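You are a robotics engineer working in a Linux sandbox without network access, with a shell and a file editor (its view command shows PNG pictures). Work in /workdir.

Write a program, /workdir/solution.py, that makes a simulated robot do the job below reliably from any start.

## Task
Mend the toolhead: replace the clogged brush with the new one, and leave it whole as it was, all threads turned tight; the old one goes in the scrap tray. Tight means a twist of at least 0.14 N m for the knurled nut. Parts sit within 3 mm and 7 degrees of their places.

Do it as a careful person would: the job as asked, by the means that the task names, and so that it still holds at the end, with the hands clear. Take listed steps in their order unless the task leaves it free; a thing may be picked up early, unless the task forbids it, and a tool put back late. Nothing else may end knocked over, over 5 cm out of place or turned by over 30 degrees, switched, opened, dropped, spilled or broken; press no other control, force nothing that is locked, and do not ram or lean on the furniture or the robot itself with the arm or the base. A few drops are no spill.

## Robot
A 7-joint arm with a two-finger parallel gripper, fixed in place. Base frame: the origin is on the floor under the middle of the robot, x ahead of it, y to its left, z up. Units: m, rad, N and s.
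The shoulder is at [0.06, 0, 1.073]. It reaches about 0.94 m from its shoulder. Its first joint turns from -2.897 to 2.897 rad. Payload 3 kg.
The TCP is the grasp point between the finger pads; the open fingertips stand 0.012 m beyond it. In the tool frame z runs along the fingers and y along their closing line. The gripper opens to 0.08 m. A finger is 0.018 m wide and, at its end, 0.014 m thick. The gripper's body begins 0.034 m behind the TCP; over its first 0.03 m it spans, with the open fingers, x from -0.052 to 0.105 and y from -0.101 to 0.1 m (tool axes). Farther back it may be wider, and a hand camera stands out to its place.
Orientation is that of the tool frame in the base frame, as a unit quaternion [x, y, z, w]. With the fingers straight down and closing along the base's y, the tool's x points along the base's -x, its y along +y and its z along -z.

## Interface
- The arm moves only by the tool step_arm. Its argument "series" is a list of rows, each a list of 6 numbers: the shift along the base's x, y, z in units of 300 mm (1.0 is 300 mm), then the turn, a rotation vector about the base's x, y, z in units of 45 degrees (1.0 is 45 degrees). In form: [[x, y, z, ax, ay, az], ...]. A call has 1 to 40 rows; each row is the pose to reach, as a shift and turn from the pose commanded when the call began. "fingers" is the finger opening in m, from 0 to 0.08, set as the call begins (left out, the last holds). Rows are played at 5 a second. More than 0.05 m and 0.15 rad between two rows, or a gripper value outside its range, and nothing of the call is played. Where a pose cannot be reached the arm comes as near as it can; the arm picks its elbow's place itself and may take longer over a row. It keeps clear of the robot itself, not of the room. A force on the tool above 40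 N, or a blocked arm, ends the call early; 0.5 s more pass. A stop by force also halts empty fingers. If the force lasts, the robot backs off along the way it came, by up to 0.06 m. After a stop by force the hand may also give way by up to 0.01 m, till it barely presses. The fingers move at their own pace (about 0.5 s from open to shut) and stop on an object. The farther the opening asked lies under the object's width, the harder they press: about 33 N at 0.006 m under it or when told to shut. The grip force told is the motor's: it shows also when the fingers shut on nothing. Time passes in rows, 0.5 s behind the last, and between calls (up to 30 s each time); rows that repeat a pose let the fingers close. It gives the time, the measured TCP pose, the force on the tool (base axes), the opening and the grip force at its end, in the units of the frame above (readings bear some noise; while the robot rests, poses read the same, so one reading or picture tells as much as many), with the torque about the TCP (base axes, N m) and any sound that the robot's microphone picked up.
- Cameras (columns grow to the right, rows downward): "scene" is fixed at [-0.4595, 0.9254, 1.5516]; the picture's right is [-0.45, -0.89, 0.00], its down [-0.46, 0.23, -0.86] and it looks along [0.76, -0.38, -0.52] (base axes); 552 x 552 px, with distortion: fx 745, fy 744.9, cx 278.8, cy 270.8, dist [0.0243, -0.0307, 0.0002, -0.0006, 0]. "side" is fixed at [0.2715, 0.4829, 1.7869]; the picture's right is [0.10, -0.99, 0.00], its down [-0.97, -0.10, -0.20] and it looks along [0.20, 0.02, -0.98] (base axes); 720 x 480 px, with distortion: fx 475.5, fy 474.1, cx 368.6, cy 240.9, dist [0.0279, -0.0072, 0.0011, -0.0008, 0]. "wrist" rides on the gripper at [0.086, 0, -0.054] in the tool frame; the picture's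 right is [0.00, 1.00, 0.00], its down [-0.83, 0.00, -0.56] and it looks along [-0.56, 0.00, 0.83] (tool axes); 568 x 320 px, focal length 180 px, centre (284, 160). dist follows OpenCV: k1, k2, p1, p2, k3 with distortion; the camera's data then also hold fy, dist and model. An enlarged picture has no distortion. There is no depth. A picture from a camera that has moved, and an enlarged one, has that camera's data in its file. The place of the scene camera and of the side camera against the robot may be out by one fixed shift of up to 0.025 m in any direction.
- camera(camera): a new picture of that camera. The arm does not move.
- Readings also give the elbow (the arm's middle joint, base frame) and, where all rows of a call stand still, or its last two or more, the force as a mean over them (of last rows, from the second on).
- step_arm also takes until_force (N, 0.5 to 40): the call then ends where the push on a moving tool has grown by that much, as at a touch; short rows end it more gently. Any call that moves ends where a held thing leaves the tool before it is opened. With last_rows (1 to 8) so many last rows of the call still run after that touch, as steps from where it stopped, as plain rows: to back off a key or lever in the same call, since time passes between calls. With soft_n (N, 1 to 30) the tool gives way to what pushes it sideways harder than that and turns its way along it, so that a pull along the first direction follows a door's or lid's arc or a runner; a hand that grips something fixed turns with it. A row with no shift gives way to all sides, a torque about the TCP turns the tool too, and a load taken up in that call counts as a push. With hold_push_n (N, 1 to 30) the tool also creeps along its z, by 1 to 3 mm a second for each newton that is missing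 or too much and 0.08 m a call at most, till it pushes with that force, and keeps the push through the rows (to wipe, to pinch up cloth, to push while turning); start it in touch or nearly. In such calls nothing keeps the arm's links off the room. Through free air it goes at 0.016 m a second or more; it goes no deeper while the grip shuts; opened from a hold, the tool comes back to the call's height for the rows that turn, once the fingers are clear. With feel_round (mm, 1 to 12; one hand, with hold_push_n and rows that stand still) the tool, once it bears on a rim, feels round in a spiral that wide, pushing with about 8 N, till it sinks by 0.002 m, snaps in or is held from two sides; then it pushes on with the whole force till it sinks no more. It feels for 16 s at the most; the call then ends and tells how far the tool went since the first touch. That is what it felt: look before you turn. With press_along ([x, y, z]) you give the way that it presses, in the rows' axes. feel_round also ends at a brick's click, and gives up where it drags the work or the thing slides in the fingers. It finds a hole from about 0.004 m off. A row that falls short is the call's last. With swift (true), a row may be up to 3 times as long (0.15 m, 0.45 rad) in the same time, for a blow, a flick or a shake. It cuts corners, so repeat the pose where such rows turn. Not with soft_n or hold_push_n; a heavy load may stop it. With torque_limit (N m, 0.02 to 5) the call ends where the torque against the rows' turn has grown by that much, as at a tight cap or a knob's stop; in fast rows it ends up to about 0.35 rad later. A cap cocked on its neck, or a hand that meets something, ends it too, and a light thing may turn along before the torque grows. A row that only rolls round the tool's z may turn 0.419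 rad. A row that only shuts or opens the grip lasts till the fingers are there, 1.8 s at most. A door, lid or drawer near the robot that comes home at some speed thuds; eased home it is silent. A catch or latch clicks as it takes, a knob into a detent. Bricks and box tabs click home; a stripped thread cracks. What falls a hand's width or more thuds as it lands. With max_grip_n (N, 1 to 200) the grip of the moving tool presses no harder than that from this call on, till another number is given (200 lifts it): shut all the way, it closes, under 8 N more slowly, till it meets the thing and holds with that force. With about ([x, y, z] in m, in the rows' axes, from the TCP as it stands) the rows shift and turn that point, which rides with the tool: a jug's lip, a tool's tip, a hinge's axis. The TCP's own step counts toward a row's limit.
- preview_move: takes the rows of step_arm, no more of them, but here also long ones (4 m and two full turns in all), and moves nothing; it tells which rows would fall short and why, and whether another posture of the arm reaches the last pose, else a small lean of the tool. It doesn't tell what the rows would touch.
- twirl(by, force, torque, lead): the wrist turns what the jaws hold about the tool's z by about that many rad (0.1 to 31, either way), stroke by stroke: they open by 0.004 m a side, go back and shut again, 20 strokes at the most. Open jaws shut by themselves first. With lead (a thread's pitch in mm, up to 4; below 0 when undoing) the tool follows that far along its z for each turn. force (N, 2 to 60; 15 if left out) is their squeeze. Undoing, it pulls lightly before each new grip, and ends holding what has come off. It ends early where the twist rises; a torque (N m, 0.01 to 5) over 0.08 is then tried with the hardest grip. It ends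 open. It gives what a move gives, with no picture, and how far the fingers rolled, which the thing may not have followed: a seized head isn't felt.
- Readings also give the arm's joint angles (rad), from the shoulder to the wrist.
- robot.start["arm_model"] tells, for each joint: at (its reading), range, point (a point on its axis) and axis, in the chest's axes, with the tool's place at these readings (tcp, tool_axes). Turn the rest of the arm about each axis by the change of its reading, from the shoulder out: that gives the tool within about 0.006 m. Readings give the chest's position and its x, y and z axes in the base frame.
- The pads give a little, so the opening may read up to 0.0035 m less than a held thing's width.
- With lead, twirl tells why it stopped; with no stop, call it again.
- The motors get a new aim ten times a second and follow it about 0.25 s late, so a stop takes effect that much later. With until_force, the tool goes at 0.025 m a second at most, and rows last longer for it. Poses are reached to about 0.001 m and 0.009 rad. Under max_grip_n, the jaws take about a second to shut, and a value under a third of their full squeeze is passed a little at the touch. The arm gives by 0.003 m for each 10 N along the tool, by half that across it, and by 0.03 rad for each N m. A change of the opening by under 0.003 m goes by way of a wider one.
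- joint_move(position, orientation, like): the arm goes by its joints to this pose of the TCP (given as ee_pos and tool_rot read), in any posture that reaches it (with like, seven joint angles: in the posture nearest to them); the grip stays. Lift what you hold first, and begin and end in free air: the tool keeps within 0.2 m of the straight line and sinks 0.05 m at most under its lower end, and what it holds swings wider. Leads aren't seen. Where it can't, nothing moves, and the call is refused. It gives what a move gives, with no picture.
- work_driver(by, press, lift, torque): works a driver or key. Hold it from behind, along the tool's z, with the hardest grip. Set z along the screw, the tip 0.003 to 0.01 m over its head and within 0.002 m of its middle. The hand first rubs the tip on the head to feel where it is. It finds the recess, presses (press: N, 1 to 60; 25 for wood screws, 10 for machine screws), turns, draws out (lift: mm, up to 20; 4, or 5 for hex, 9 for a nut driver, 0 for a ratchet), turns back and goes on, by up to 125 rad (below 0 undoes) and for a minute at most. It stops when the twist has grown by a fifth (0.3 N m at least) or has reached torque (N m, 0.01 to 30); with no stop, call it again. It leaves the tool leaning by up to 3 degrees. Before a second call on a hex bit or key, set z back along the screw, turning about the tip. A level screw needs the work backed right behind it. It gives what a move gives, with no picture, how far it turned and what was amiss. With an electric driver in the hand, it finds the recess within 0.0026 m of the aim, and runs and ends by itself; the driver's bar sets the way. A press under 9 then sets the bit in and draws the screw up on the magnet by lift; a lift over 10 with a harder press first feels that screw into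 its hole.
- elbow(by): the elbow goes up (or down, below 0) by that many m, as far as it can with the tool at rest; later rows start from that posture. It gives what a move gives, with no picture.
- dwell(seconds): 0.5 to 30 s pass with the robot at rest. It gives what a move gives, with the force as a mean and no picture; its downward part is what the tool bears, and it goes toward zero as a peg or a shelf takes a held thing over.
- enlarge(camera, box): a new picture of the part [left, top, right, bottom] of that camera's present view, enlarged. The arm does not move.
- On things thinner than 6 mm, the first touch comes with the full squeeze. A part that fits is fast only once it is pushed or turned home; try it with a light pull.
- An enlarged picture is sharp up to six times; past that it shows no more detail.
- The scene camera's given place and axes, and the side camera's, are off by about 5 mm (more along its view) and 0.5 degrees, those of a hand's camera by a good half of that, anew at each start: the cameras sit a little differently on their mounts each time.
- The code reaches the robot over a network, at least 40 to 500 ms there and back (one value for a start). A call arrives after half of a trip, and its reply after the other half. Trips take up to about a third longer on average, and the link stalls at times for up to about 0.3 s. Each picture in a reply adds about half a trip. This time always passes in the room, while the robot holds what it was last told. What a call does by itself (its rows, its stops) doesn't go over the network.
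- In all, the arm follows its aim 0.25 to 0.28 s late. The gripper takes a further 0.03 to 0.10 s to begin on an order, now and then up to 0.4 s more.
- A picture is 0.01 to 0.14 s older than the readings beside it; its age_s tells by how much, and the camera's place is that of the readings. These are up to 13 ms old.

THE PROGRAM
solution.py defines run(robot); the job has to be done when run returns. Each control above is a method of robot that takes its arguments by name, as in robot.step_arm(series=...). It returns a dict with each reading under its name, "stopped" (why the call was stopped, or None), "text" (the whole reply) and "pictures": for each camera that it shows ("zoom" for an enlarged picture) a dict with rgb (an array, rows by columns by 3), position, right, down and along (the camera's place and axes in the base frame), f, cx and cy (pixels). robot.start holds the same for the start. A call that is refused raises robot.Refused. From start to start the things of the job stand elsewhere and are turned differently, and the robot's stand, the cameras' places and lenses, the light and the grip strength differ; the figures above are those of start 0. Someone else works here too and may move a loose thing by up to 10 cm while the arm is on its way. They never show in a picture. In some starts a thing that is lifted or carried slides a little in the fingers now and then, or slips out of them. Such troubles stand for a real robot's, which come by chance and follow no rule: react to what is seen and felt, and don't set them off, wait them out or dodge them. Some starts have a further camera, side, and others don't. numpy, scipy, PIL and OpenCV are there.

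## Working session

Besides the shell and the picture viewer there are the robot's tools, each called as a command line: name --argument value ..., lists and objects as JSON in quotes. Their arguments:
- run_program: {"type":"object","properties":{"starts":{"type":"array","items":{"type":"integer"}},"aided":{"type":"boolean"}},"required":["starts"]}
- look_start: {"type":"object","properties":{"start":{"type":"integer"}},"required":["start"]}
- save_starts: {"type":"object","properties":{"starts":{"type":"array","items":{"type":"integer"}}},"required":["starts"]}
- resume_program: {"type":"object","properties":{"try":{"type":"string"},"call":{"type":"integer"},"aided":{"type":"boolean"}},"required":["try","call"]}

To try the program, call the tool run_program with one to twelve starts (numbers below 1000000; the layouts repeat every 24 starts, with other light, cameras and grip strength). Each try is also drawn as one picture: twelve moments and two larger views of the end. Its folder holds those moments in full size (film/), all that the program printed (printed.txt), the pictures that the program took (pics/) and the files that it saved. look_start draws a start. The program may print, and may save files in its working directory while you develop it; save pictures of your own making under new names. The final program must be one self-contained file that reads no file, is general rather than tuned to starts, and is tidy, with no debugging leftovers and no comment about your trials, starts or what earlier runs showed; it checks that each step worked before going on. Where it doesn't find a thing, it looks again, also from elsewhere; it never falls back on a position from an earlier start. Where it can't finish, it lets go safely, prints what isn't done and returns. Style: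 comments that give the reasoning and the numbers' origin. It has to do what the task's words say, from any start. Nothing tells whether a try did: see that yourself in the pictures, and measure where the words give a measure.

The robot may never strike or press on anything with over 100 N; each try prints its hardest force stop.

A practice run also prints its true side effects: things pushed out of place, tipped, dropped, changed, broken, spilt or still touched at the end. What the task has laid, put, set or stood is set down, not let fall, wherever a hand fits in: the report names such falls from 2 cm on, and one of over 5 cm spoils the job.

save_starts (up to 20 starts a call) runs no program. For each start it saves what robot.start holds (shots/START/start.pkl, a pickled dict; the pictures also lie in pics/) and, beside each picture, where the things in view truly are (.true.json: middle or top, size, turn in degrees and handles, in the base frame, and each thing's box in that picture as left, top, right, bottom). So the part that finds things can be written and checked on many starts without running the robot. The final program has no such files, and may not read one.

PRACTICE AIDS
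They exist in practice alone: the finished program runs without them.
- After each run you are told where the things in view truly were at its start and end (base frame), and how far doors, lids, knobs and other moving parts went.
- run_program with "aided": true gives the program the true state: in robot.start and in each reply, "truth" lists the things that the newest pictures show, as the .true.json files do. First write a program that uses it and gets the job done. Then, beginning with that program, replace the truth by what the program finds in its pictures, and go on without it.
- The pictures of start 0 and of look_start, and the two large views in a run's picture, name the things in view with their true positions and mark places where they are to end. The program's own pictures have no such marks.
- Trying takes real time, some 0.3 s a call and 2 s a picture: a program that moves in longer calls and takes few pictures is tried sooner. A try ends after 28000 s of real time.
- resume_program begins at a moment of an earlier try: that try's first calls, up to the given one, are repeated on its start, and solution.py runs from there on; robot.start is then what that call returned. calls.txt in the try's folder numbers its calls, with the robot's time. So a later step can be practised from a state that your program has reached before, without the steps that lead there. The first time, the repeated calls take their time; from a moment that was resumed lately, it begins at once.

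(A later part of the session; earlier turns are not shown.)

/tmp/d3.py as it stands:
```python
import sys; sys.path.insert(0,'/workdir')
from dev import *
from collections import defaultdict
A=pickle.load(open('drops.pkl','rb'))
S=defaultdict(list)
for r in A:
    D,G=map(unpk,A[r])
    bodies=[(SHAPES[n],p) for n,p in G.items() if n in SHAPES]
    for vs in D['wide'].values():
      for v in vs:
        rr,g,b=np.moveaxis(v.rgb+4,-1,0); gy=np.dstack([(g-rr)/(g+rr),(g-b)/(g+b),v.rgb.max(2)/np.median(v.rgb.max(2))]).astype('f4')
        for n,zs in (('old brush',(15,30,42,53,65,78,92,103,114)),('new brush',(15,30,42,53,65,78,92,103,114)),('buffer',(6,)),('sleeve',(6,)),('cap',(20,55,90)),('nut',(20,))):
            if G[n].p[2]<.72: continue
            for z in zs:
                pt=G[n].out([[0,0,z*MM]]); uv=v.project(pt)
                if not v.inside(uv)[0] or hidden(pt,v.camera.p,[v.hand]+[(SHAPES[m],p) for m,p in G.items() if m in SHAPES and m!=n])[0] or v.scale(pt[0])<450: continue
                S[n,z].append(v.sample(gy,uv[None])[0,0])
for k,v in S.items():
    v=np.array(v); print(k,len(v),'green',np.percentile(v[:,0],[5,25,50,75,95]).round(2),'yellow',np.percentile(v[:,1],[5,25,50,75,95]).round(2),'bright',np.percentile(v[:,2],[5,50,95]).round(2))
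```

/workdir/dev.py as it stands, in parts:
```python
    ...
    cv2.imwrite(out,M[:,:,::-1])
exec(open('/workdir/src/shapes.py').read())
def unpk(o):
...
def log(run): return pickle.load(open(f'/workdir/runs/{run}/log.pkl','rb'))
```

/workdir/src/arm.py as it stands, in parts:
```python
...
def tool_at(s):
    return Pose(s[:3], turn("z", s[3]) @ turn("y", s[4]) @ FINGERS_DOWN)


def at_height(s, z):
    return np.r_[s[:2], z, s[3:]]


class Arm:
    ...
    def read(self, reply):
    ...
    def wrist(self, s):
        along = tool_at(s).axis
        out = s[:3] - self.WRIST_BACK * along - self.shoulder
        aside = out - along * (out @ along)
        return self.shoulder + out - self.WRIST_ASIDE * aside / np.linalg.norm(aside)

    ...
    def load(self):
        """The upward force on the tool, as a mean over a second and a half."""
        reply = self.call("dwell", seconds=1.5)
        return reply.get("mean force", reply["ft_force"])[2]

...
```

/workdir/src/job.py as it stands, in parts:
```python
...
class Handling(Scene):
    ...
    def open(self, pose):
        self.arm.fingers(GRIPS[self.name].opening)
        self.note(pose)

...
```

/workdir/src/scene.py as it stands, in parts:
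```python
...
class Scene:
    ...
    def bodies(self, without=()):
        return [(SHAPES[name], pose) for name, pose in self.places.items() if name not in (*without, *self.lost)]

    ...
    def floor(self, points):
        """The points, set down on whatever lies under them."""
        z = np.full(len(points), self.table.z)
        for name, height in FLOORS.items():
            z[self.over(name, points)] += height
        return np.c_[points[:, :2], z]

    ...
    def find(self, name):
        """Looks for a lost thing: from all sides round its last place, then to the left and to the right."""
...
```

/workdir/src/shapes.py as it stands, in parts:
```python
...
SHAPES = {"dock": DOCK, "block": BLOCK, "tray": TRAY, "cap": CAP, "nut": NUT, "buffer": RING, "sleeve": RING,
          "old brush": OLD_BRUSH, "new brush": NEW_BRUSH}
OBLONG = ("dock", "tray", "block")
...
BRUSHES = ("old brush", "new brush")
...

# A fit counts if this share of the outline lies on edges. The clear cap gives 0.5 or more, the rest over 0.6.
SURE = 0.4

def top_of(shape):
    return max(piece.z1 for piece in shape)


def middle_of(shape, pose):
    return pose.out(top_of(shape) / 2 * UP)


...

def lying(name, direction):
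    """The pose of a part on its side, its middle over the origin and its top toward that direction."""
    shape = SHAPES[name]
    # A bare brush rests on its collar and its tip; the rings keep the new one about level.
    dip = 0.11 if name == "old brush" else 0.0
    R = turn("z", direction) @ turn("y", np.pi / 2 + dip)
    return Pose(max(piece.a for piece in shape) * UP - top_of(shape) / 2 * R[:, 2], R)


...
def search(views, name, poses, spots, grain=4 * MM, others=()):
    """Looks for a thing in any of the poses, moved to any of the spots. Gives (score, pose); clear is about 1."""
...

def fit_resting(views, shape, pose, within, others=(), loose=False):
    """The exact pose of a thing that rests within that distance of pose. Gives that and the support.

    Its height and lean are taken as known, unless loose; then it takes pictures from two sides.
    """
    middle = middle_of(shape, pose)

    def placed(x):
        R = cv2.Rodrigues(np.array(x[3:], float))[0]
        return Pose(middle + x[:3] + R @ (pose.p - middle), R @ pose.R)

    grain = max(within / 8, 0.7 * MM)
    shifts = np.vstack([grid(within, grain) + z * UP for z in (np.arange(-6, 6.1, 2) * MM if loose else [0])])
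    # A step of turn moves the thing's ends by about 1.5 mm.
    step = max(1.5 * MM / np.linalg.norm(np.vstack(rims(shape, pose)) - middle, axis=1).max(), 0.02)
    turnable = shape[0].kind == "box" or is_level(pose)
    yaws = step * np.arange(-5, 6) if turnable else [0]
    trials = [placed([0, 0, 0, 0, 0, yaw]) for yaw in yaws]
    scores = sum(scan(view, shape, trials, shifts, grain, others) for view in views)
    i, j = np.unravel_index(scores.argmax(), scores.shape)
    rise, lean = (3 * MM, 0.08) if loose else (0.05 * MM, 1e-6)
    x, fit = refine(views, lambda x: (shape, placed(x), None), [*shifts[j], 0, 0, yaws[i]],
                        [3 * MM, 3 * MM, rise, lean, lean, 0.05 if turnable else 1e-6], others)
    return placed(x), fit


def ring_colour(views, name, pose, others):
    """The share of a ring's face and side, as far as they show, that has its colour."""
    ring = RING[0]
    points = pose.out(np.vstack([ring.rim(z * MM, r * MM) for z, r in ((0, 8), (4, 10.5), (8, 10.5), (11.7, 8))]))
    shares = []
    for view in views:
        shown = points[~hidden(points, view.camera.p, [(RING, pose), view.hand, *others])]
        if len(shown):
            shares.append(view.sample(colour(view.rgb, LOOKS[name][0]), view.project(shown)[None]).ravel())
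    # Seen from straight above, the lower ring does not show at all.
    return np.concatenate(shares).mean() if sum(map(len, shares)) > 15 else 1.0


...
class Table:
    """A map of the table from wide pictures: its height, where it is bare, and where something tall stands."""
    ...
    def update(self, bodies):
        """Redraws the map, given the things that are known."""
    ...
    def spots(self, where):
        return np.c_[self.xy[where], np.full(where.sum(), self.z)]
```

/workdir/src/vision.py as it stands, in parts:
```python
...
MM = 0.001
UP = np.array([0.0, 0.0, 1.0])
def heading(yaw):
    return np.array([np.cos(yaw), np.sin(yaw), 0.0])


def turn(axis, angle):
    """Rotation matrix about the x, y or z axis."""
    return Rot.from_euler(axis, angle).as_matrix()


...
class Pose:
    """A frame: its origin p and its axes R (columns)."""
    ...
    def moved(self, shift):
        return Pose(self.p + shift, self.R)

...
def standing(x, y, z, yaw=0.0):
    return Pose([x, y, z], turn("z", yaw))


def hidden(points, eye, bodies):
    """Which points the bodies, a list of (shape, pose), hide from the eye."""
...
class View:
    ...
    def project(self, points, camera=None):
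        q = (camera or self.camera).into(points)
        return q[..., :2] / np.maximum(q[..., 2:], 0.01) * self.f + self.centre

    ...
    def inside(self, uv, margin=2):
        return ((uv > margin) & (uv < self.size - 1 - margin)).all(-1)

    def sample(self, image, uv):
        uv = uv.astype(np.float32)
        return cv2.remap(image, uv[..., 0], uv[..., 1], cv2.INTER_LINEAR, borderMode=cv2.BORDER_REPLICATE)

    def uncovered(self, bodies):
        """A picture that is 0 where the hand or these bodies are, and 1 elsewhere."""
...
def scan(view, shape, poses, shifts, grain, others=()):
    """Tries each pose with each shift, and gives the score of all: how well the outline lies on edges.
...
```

```bash
cd /workdir && sed -i 's/if G\[n\].p\[2\]<.72/if n not in G or G[n].p[2]<.72/' /tmp/d3.py && python /tmp/d3.py
```

```text
('new brush', 30) 115 green [-0.36 -0.27 -0.2  -0.12 -0.01] yellow [-0.05 -0.01  0.    0.02  0.06] bright [0.29 0.63 1.44]
('new brush', 42) 112 green [-0.45 -0.29 -0.21 -0.12 -0.03] yellow [-0.04 -0.01  0.01  0.02  0.05] bright [0.41 0.64 1.44]
('new brush', 53) 104 green [-0.55 -0.4  -0.33 -0.25 -0.07] yellow [-0.05 -0.01  0.    0.01  0.04] bright [0.33 0.81 1.17]
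('new brush', 65) 101 green [-0.38 -0.3  -0.23 -0.13 -0.05] yellow [-0.05 -0.    0.01  0.02  0.04] bright [0.47 0.67 1.33]
('new brush', 78) 106 green [-0.35 -0.27 -0.2  -0.13 -0.04] yellow [-0.05 -0.    0.01  0.02  0.16] bright [0.46 0.66 1.26]
('new brush', 92) 113 green [-0.09 -0.04 -0.02 -0.01  0.01] yellow [-0.02  0.01  0.02  0.03  0.14] bright [0.78 1.63 2.54]
('new brush', 103) 111 green [-0.05 -0.03 -0.01 -0.    0.  ] yellow [-0.03  0.01  0.02  0.03  0.08] bright [1.01 1.59 2.29]
('new brush', 114) 110 green [-0.1  -0.07 -0.05 -0.04 -0.02] yellow [0.05 0.09 0.11 0.14 0.17] bright [0.74 1.2  1.82]
('buffer', 6) 87 green [-0.77 -0.56 -0.47 -0.36 -0.02] yellow [0.   0.1  0.17 0.21 0.48] bright [0.29 1.11 1.72]
('sleeve', 6) 93 green [-0.27 -0.17 -0.13 -0.1  -0.01] yellow [0.04 0.3  0.41 0.56 0.7 ] bright [0.23 1.29 2.37]
('cap', 20) 88 green [-0.14 -0.01  0.01  0.02  0.04] yellow [-0.04 -0.    0.    0.01  0.03] bright [1.   1.49 2.72]
('cap', 55) 83 green [-0.06 -0.    0.01  0.03  0.06] yellow [-0.04 -0.    0.    0.01  0.03] bright [1.03 1.47 2.54]
('cap', 90) 76 green [-0.01  0.    0.02  0.03  0.05] yellow [-0.02 -0.    0.    0.01  0.01] bright [1.09 1.45 2.73]
('new brush', 15) 115 green [-0.32 -0.19 -0.12 -0.05  0.01] yellow [-0.06 -0.01 -0.    0.02  0.05] bright [0.3  0.64 1.93]
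('old brush', 15) 98 green [-0.46 -0.31 -0.21 -0.14 -0.08] yellow [-0.04 -0.01  0.02  0.04  0.09] bright [0.3  0.63 1.05]
('old brush', 30) 98 green [-0.47 -0.28 -0.2  -0.14 -0.09] yellow [-0.04 -0.01  0.02  0.03  0.09] bright [0.34 0.71 1.17]
('old brush', 42) 98 green [-0.38 -0.28 -0.19 -0.13 -0.03] yellow [-0.03 -0.    0.02  0.06  0.13] bright [0.29 0.64 1.15]
('old brush', 53) 99 green [-0.29 -0.18 -0.04  0.06  0.25] yellow [0.01 0.07 0.13 0.2  0.28] bright [0.28 0.63 1.22]
('old brush', 65) 99 green [-0.32 -0.23 -0.16 -0.05  0.16] yellow [-0.03  0.01  0.04  0.09  0.2 ] bright [0.33 0.66 1.28]
('old brush', 78) 98 green [-0.38 -0.29 -0.2  -0.13 -0.04] yellow [-0.03 -0.01  0.02  0.05  0.12] bright [0.34 0.67 1.14]
('old brush', 92) 97 green [-0.39 -0.01  0.04  0.23  0.35] yellow [0.02 0.05 0.08 0.19 0.24] bright [0.48 1.22 2.02]
('old brush', 103) 95 green [-0.46  0.27  0.36  0.39  0.41] yellow [0.04 0.21 0.24 0.25 0.27] bright [0.47 1.15 1.63]
('old brush', 114) 93 green [-0.47  0.28  0.37  0.4   0.42] yellow [0.04 0.21 0.24 0.25 0.27] bright [0.5  1.16 1.58]
('nut', 20) 75 green [0.16 0.33 0.38 0.51 0.61] yellow [-0.46 -0.36 -0.33 -0.31 -0.2 ] bright [0.56 1.29 2.17]
```

```bash
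cd /workdir && cat > /tmp/q6.py <<'E'
import sys,re,glob; sys.path.insert(0,'/workdir')
from dev import *
exec(open('src/arm.py').read())
a=Arm.__new__(Arm); a.shoulder=np.array([.06,0,1.073])
def bend(s):
    w=a.wrist(s)-a.shoulder; d=np.linalg.norm(w); al=tool_at(s).axis
    dip=np.arccos(min((d*d+.393**2-.327**2)/(2*d*.393),1))-np.arcsin(w[2]/d)+.212
    out=heading(np.arctan2(w[1],w[0]))
    return np.arctan2(-al[2],al@out)-dip, al@np.cross(UP,out)
rows=[]
for f in sorted(glob.glob('runs/02[3-5]_*/log.txt')):
    for l in open(f):
        m=re.search(r'at \[(.*?)\] yaw (\S+) \(rel (\S+)\) tilt (\S+)',l)
        if m:
            s=np.r_[np.array(m[1].split(),float),np.radians([float(m[2]),float(m[4])])]
            rows.append((bend(s)[0],bend(at_height(s,.96))[0],bend(s)[1],np.hypot(s[0]-.06,s[1]),m[3],m[4],f[5:17]))
for r in sorted(rows,key=lambda r:r[1])[:25]: print(np.round(r[:4],2),r[4:])
E
python /tmp/q6.py; grep -n -B8 -A6 "out of" runs/025_start10/log.txt | cut -c1-260 | head -50
```

```text
[-0.68 -0.45 -0.06  0.63] ('175', '50', '025_start8/l')
[-0.68 -0.45  0.06  0.63] ('185', '50', '023_start8/l')
[-0.68 -0.45 -0.06  0.63] ('175', '50', '025_start3/l')
[-0.64 -0.41 -0.2   0.63] ('165', '50', '025_start9/l')
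[-0.63 -0.4  -0.21  0.63] ('165', '50', '024_start2/l')
[-0.42 -0.24 -0.21  0.73] ('165', '50', '025_start5/l')
[-0.44 -0.22 -0.49  0.63] ('145', '50', '023_start3/l')
[-0.33 -0.19  0.06  0.73] ('185', '46', '023_start7/l')
[-0.34 -0.18 -0.06  0.78] ('175', '50', '025_start6/l')
[-0.35 -0.17 -0.35  0.73] ('155', '50', '023_start5/l')
[-0.29 -0.12  0.19  0.73] ('15', '-45', '025_start11/')
[-0.3  -0.12 -0.46  0.63] ('145', '46', '023_start8/l')
[-0.29 -0.09  0.46  0.63] ('35', '-45', '023_start0/l')
[-0.29 -0.09  0.46  0.63] ('35', '-45', '025_start0/l')
[-0.28 -0.09 -0.34  0.78] ('155', '50', '024_start2/l')
[-0.22 -0.07 -0.34  0.73] ('155', '46', '023_start5/l')
[-0.25 -0.07 -0.49  0.73] ('145', '50', '025_start7/l')
[-0.22 -0.05 -0.49  0.74] ('145', '50', '024_start1/l')
[-0.22 -0.05 -0.49  0.74] ('145', '50', '025_start1/l')
[-0.16 -0.01  0.06  0.81] ('185', '46', '023_start7/l')
[-0.13  0.03 -0.49  0.78] ('145', '50', '025_start4/l')
[-0.13  0.03 -0.49  0.78] ('145', '50', '023_start4/l')
[-0.13  0.03 -0.49  0.78] ('145', '50', '024_start4/l')
[-0.1   0.06  0.45  0.73] ('35', '-45', '023_start5/l')
[-0.1   0.06  0.45  0.73] ('35', '-45', '025_start5/l')
23-   #86 step_arm p=[0.4377, 0.438, 0.8643] w=0.0316/38.7 F=[0.7, -0.7, -3.0] stopped in row 1: TOUCH 
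24-  #91 shut ['nut'] w 0.0310 [-0.0003  0.      0.0481]
25-   #94 dwell p=[0.4377, 0.4378, 0.8683] w=0.0309/39.4 F=[0.73, 0.22, -1.92]  
26-  #99 shut ['nut'] w 0.0313 [-0.0001 -0.      0.0472]
27-   #102 dwell p=[0.438, 0.4387, 0.8699] w=0.0310/37.9 F=[0.17, -0.23, -0.56]  
28-   #110 step_arm p=[0.4714, 0.3161, 0.9706] w=0.0433/0.0 F=[-0.08, -0.14, -0.3]  {'heard': 'thud'}
29-   #111 dwell p=[0.4714, 0.3161, 0.9705] w=0.0433/0.0 F=[-0.04, 0.31, 0.09]  
30-dropped ['nut'] [0.4688 0.3146 0.9234]
31:   #113 step_arm p=[0.3951, 0.3913, 0.944] w=0.0502/0.1 F=[-0.8, -0.4, 0.2]  {'out of reach, approached as far as the arm can': 'row 11 (row 11: joint 6 at its end (1 is at the shoulder); short by 0.005 m and 0.052 rad)'}
32-Traceback (most recent call last):
33-  File "solution.py", line 1869, in run
34-    try: collect(SPY, key) if key in COLLECT else _run(SPY)
35-         ~~~~~~~^^^^^^^^^^
36-  File "solution.py", line 1843, in collect
37-    job.take('buffer'); drop(job.places['new brush'].p)
--
48-    ~~~~~~~~~~~^^^^^^^^^^^^^^^^^^^^
49-  File "solution.py", line 1038, in travel
50-    arm.move(s)
51-    ~~~~~~~~^^^
52-  File "solution.py", line 787, in move
53-    self.play([self.way_to(here + (there - here) * (1 - np.cos(np.pi * k / n)) / 2) for k in range(1, n + 1)])
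54-    ~~~~~~~~~^^^^^^^^^^^^^^^^^^^^^^^^^^^^^^^^^^^^^^^^^^^^^^^^^^^^^^^^^^^^^^^^^^^^^^^^^^^^^^^^^^^^^^^^^^^^^^^^^
55-  File "solution.py", line 769, in play
56:    raise Trouble("a pose is out of reach")
57:<run_path>.Trouble: a pose is out of reach
58-FAILED at call 113
59-   #114 dwell p=[0.3952, 0.3912, 0.9439] w=0.0502/0.1 F=[0.23, -0.05, 0.07]  
60-truth {'new brush': ([0.326, 0.521, 0.806], 0), 'knurled nut': ([0.376, 0.258, 0.762], 180), 'storage cap': ([0.556, 0.159, 0.762], 90), 'clogged brush': ([0.439, 0.438, 0.832], 0), 'scrap tray': ([0.672, 0.322, 0.755], 0), 'toolhead body': ([0.438, 0.438, 
61-real 589.3583126068115
```

```bash
cd /workdir && tail -22 runs/023_start7/log.txt | cut -c1-240; ls runs/023_start7 runs/023_start7/film; tail -22 runs/023_start7/calls.txt | cut -c1-260
```

```text
   #289 step_arm p=[0.5797, 0.5089, 0.864] w=0.0315/33.9 F=[0.8, 0.4, 1.1] stopped in row 1: TOUCH 
   #290 step_arm p=[0.5798, 0.509, 0.8639] w=0.0315/33.8 F=[0.6, 0.4, 1.1] stopped in row 1: TOUCH 
  #290 lowered nut rest -0.0 xy [0.6 0. ]
   #294 twirl p=[0.5798, 0.5088, 0.8619] w=0.0488/0.0 F=[-0.06, 0.17, 0.17]  {'fingers rolled': 7.505, 'strokes': 3}
   #296 twirl p=[0.5798, 0.5088, 0.8612] w=0.0489/0.0 F=[-0.05, 0.01, 0.01]  {'fingers rolled': 7.505, 'strokes': 4}
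   #300 twirl p=[0.5796, 0.509, 0.8614] w=0.0492/0.1 F=[-0.12, -0.24, 0.08] the twist at the wrist rose to the torque asked for {'fingers rolled': 6.859, 'strokes': 5}
  #302 measure nut sup 0.68 d=[ 0.1 -0.2  0. ] err [-0.3 -0.3  0.3] tilt 0
== cap_on call 302 t 658 real 1216
  #305 at [0.3349 0.6456 0.8315] yaw 72 (rel 5) tilt 0 slack 0.100
  #306 measure cap sup 0.55 d=[-0.2 -0.8 -0. ] err [-0.3 -0.2  0.9] tilt 0
  #318 hold cap w 0.0421 F 34.0 [-0.0002  0.      0.0918]
  #322 at [0.5794 0.5085 0.8862] yaw 69 (rel 25) tilt -0 slack 0.076
  #323 measure dock sup 0.88 d=[ 0.3  0.1 -0. ] err [-0.1  0.   0.5] tilt 0
  #324 held cap sup 0.67 dfoot=[-0.3  0.6  6.5] swing -0.042 side -0.006 err [0.8 1.2 0.8] tilt 0
   #351 step_arm p=[0.5796, 0.5042, 0.8954] w=0.0418/33.5 F=[-1.2, -0.9, 0.9] stopped in row 1: TOUCH 
   #352 step_arm p=[0.5791, 0.5034, 0.8943] w=0.0418/33.9 F=[-1.7, -1.6, -1.8] stopped in row 1: TOUCH {'heard': 'snap'}
  #352 lowered cap rest 1.7 xy [ 0.2 -1.7]
   #356 dwell p=[0.5788, 0.5035, 0.9006] w=0.0418/33.5 F=[1.24, -0.64, -3.13]  
   #359 step_arm p=[0.5794, 0.5045, 0.937] w=0.0700/0.0 F=[-0.3, -0.1, -0.5]  {'heard': 'pop'}
  #360 measure cap sup 0.21 d=[ 5.8 -3.1 -0. ] err [ -2.3   1.  -46. ] tilt 8
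truth {'new brush': ([0.579, 0.511, 0.832], 0), 'knurled nut': ([0.58, 0.51, 0.834], 0), 'storage cap': ([0.588, 0.505, 0.895], 8), 'clogged brush': ([0.739, 0.332, 0.752], 96), 'scrap tray': ([0.744, 0.33, 0.755], 0), 'toolhead body': ([0.
real 1346.330863237381
runs/023_start7:
calls.txt
film
film.png
log.pkl
log.txt
pics
printed.txt
sheet.jpg
solution.py

runs/023_start7/film:
00_0s.png
01_39s.png
02_69s.png
03_85s.png
04_115s.png
05_184s.png
06_298s.png
07_352s.png
08_437s.png
09_510s.png
10_656s.png
11_728s.png
339 702.7 s step_arm
340 703.6 s step_arm
341 704.6 s step_arm
342 705.5 s step_arm
343 706.4 s step_arm
344 707.4 s step_arm
345 708.3 s step_arm
346 709.2 s step_arm
347 710.1 s step_arm
348 711.1 s step_arm
349 712.0 s step_arm
350 713.0 s step_arm
351 714.2 s step_arm
352 715.3 s step_arm
353 717.5 s step_arm
354 719.6 s step_arm
355 721.7 s step_arm
356 723.9 s dwell
357 724.8 s step_arm
358 726.1 s step_arm
359 727.9 s step_arm
360 728.1 s enlarge
```

```bash
cd /workdir && ls runs/023_start7/pics | tail -3 && python - <<'E'
import cv2,glob,numpy as np
f=sorted(glob.glob('/workdir/runs/023_start7/pics/*.png'))[-1]
a=cv2.imread(f); b=cv2.imread('/workdir/runs/023_start7/film/11_728s.png')
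h=max(a.shape[0],b.shape[0]); M=np.zeros((h,a.shape[1]+b.shape[1],3),'u1'); M[:a.shape[0],:a.shape[1]]=a; M[:b.shape[0],a.shape[1]:]=b
cv2.imwrite('/tmp/v/a.png',M); print(M.shape)
E
git -C /workdir status >/dev/null 2>&1 || true; grep -n "def support\|TOL" src/vision.py
```

```text
359_zoom.png
397_zoom.json
397_zoom.png
(400, 1208, 3)
310:def support(views, shape, pose, others=()):
```

View /tmp/v/a.png

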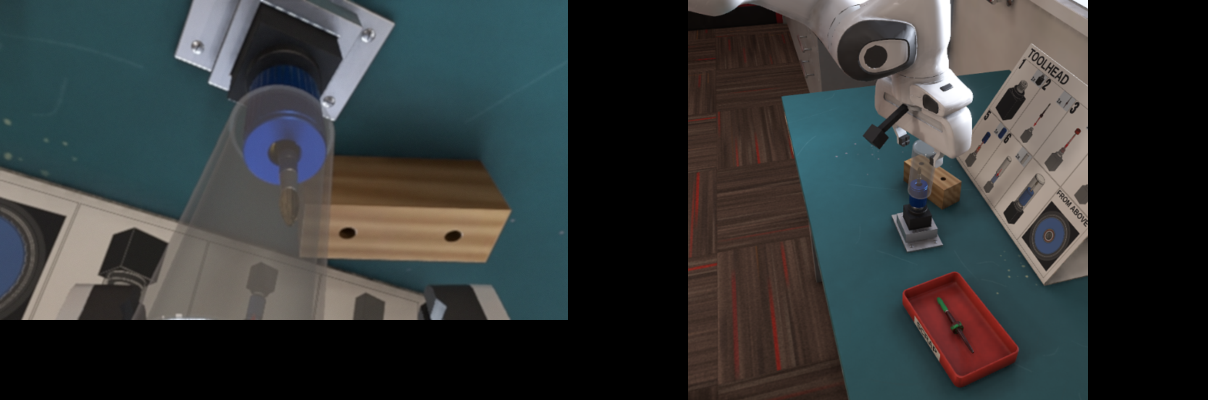

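```bash
cd /workdir && cp -r src old/src_v2b && python - <<'E'
p='src/shapes.py'; s=open(p).read()
a=s.index("# A fit counts if this share"); b=s.index("def top_of")
s=s[:a]+'''# A fit counts if this share of the outline lies on edges. A thing that is there gives over 0.6, most 0.8.
SURE = 0.52


'''+s[b:]
a=s.index("def lying("); b=s.index("def fit_resting")
s=s[:a]+'''def lying(name, direction, prop=0.0):
    """The pose of a part on its side, its middle over the origin and its top toward that direction.

    prop is how far its top (below 0: its foot) is raised by leaning on something, in rad.
    """
    shape = SHAPES[name]
    # A brush rests on its collar and its tip.
    R = turn("z", direction) @ turn("y", np.pi / 2 - (prop or (-0.11 if name in BRUSHES else 0.0)))
    half = top_of(shape) / 2
    return Pose(max(*(piece.a for piece in shape), half * abs(prop)) * UP - half * R[:, 2], R)


def resting(name, any_way):
    """The poses in which a thing can rest on the floor at the origin: upright only, or any way."""
    if name in OBLONG:
        return [standing(0, 0, 0, yaw) for yaw in np.radians(np.arange(0, 180, 7.5))]
    if name in BRUSHES:      # flat, or with one end on the tray's rim
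        return [lying(name, d, prop) for d in np.radians(np.arange(0, 360, 5)) for prop in (0, 0.27, -0.27)]
    # End for end the round parts look nearly alike; a closer look settles that later.
    return [standing(0, 0, 0)] + [lying(name, d) for d in np.radians(np.arange(0, 180, 10)) if any_way]


def ramp(value, none, full):
    return np.clip((value - none) / (full - none), 0, 1)


def colour(rgb, name):
    """How much each pixel has this colour (0 to 1). Ratios of channels hardly change with the light.

    As (green against red, green against blue) the table is about (0.23, 0), metal and the cap (0, 0),
    wood (-0.1, 0.15), the tray (-0.48, 0.05), the buffer (-0.47, 0.17), brass (-0.13, 0.4), the nut (0.4, -0.33),
    a brush's handle (-0.2, 0) and the dried paint (0.36, 0.24).
    """
    if name.startswith("not "):
        return 1 - colour(rgb, name[4:])
    r, g, b = np.moveaxis(rgb + 4, -1, 0)
    green, yellow = (g - r) / (g + r), (g - b) / (g + b)
    # Each test ramps from a value that rules the colour out to one that is sure.
    tests = {"table": [(green, 0.05, 0.11), (yellow, -0.2, -0.14)],
             "metal": [(np.abs(green), 0.09, 0.05), (yellow, 0.09, 0.05)],
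             "pale": [(green, 0.2, 0.13), (green, -0.2, -0.1), (np.abs(yellow), 0.1, 0.06)],
             "wood": [(green, -0.35, -0.27), (yellow - green, 0.04, 0.12), (yellow, 0.02, 0.07)],
             "brass": [(green, -0.34, -0.26), (green, 0.2, 0.12), (yellow, 0.16, 0.24)],
             "red": [(green, -0.15, -0.3)],
             "blue": [(yellow, -0.1, -0.2)],
             "maroon": [(green, 0.0, -0.1), (yellow, 0.13, 0.08)],
             "paint": [(green, 0.14, 0.24), (yellow, 0.08, 0.15)]}
    return np.prod([ramp(*test) for test in tests[name]], axis=0)


def spread_over(xs, ys, zs):
    return np.array([[x, y, z] for x in xs for y in ys for z in zs], float) * MM


# Each thing's colours, and points on and beside it that show them.
LOOKS = {"dock": {"metal": spread_over((-48, -38, 38, 48), (-28, 0, 28), (3,))},
         "tray": {"red": spread_over((-75, -25, 25, 75), (-40, 0, 40), (28,))},
         "block": {"wood": spread_over((-55, -18, 0, 18, 55), (-17, 17), (52,))},
         "nut": {"blue": spread_over((-8, 8), (-8, 8), (8, 22, 36))},
         "cap": {"pale": spread_over((-9, 9), (-9, 9), (15, 55, 95))},
         "buffer": {"red": spread_over((-5, 5), (-5, 5), (6,)), "not red": spread_over((0,), (-22, 22), (-8, 6, 20))},
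         "sleeve": {"brass": spread_over((-5, 5), (-5, 5), (6,))},
         "old brush": {"paint": spread_over((0,), (0,), (102, 108, 114)),
                       "not table": spread_over((0,), (0,), (30, 42, 65, 78))},
         "new brush": {"maroon": spread_over((0,), (0,), (30, 42, 53)), "metal": spread_over((0,), (0,), (92, 103)),
                       "not maroon": spread_over((0,), (-11, 11), (15, 35))}}


def search(views, name, poses, spots, grain=4 * MM, others=()):
    """Looks for a thing in any of the poses, moved to any of the spots.

    Gives (score, pose) for each separate find, the best first; a clear one scores about 1.
    """
    shape = SHAPES[name]
    masks = [view.uncovered([]) for view in views]
    paints = {tint: [colour(view.rgb, tint) * mask for view, mask in zip(views, masks)] for tint in LOOKS[name]}
    plain = np.array([~hidden(spots + middle_of(shape, poses[0]), view.camera.p, others) for view in views])

    def shares(images, pose, marks, k):
        """For each picture and each of the spots k, the images' mean over the marks."""
        points = spots[k, None] + pose.out(marks)
        return plain[:, k] * [(view.sample(image, uv) * view.inside(uv)).mean(-1)
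                              for view, image in zip(views, images) for uv in [view.project(points)]]

    finds = []
    for pose in poses:
        k, worst = np.arange(len(spots)), np.ones(len(spots))
        for tint, marks in LOOKS[name].items():
            if len(k):
                # What is not wholly in one picture at least counts for less: a corner tells too little.
                seen = shares(masks, pose, marks, k)
                worst = np.minimum(worst, shares(paints[tint], pose, marks, k).sum(0) / np.maximum(seen.sum(0), 0.95))
                k, seen, worst = k[worst > 0.55], seen[:, worst > 0.55], worst[worst > 0.55]
        # The outline depends on the line of sight, so it is made anew for each 6 cm tile.
        tiles = np.floor(spots[k, :2] / 0.06) @ [1, 1000]
        for tile in (tiles == number for number in np.unique(tiles)):
            near = spots[k[tile]]
            centre = near.mean(0)
            edges = np.array([scan(view, shape, [pose.moved(centre)], near - centre, grain, others)[0] for view in views])
            score = worst[tile] * (edges * seen[:, tile]).sum(0) / np.maximum(seen[:, tile].sum(0), 0.95)
            finds.append((score.max(), pose.moved(near[score.argmax()])))
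    separate = []
    for score, pose in sorted(finds, key=lambda find: -find[0]):
        if all(np.linalg.norm(middle_of(shape, pose) - middle_of(shape, other)) > 0.03 for _, other in separate):
            separate.append((score, pose))
    return separate


'''+s[b:]
s=s.replace("colour(view.rgb, LOOKS[name][0])","colour(view.rgb, next(iter(LOOKS[name])))")
open(p,'w').write(s)
E
cat > /tmp/f1.py <<'E'
import sys,time; sys.path.insert(0,'/workdir')
from dev import *
exec(open('src/arm.py').read()); exec(open('src/scene.py').read())
A=pickle.load(open('drops.pkl','rb'))
def scene(r):
    D,G=map(unpk,A[r]); s=Scene.__new__(Scene); s.load={}; s.places=dict(D['places']); s.lost=[n for n in s.places if n not in OBLONG]
    s.table=Table(D['views'],D['shoulder']); s.table.z=D['z']
    s.table.update(s.bodies()); return s,D,G
def hinted(s,name,views):
    t=s.table; spots=s.floor(t.spots(t.top&(t.to_tall>0)))
    tint,marks=next(iter(LOOKS[name].items()))
    mid=top_of(SHAPES[name])/2; 
    hits=0; 
    hints = sum(view.inside(uv) * view.sample(cv2.dilate(colour(view.rgb, tint), np.ones((5, 5))), uv)
                for view in views for uv in [view.project((spots+0.01*UP).reshape(-1, 1, 3))]).ravel()
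    return spots
if __name__=='__main__':
  for r in A:
    s,D,G=scene(r); print(r)
    for name in sys.argv[1].split(','):
        if name not in G: continue
        for nv in (2,4):
            views=D['wide']['buffer' if name=='sleeve' else name][:nv]
            t0=time.time(); t=s.table; spots=s.floor(t.spots(t.top&(t.to_tall>0)))
            f=search(views,name,resting(name,True),spots[:32000],t.CELL,s.bodies())
            print('  ',name,nv,len(spots),'%.1fs'%(time.time()-t0),[(round(float(sc),2),int(1e3*np.linalg.norm(middle_of(SHAPES[name],p)-middle_of(SHAPES[name],G[name])))) for sc,p in f[:4]])
E
timeout 550 python /tmp/f1.py nut,buffer,sleeve
```

```text
025_start0
   nut 2 27575 3.0s [(0.9, 1), (0.43, 33), (0.24, 65)]
   nut 4 27575 5.5s [(1.03, 1), (0.06, 37)]
   buffer 2 27575 1.2s [(0.54, 5), (0.3, 309), (0.12, 302), (0.07, 35)]
   buffer 4 27575 2.7s [(0.85, 2), (0.5, 306), (0.35, 352), (0.27, 307)]
   sleeve 2 27575 1.0s [(0.35, 4), (0.18, 197)]
   sleeve 4 27575 1.8s [(0.48, 6)]
025_start11
   nut 2 29041 2.8s [(0.82, 2)]
   nut 4 29041 5.0s [(0.81, 2)]
   buffer 2 29041 1.6s [(0.76, 2), (0.55, 386), (0.35, 290), (0.3, 188)]
   buffer 4 29041 3.2s [(0.68, 2), (0.45, 331), (0.36, 139), (0.28, 497)]
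   sleeve 2 29041 1.0s [(0.51, 4)]
   sleeve 4 29041 1.9s [(0.51, 5)]
025_start3
   nut 2 29869 2.6s [(0.96, 2)]
   nut 4 29869 5.0s [(0.92, 2)]
   buffer 2 29869 1.8s [(0.6, 1), (0.53, 204), (0.53, 283), (0.38, 302)]
   buffer 4 29869 2.9s [(0.74, 1), (0.34, 274), (0.29, 220), (0.28, 282)]
   sleeve 2 29869 1.1s [(0.46, 2)]
   sleeve 4 29869 2.1s [(0.54, 2)]
025_start5
   buffer 2 25185 1.7s [(0.78, 2), (0.39, 361), (0.34, 340), (0.3, 65)]
   buffer 4 25185 2.9s [(0.91, 2), (0.28, 50), (0.25, 372), (0.22, 481)]
   sleeve 2 25185 0.9s [(0.93, 1)]
   sleeve 4 25185 1.7s [(0.92, 1)]
025_start6
   nut 2 26480 2.3s [(0.91, 2)]
   nut 4 26480 4.3s [(0.75, 2)]
   buffer 2 26480 1.9s [(0.88, 221), (0.59, 341), (0.53, 302), (0.39, 371)]
   buffer 4 26480 2.7s [(0.36, 274), (0.34, 323), (0.34, 300), (0.29, 232)]
   sleeve 2 26480 1.0s [(0.51, 66)]
   sleeve 4 26480 1.6s []
025_start8
   nut 2 29741 2.9s [(0.53, 6), (0.27, 24)]
   nut 4 29741 4.9s [(0.75, 3)]
   buffer 2 29741 1.3s [(0.43, 155), (0.27, 392), (0.21, 364), (0.14, 358)]
   buffer 4 29741 2.9s [(0.4, 155), (0.31, 547), (0.31, 547), (0.29, 411)]
   sleeve 2 29741 1.1s [(0.25, 9)]
   sleeve 4 29741 2.1s [(0.37, 11)]
025_start9
   buffer 2 27236 1.5s [(0.95, 2), (0.29, 418), (0.28, 577), (0.17, 601)]
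   buffer 4 27236 2.7s [(0.93, 2), (0.4, 282), (0.28, 577), (0.19, 486)]
   sleeve 2 27236 1.0s [(0.43, 2)]
   sleeve 4 27236 1.9s [(0.42, 2)]
```

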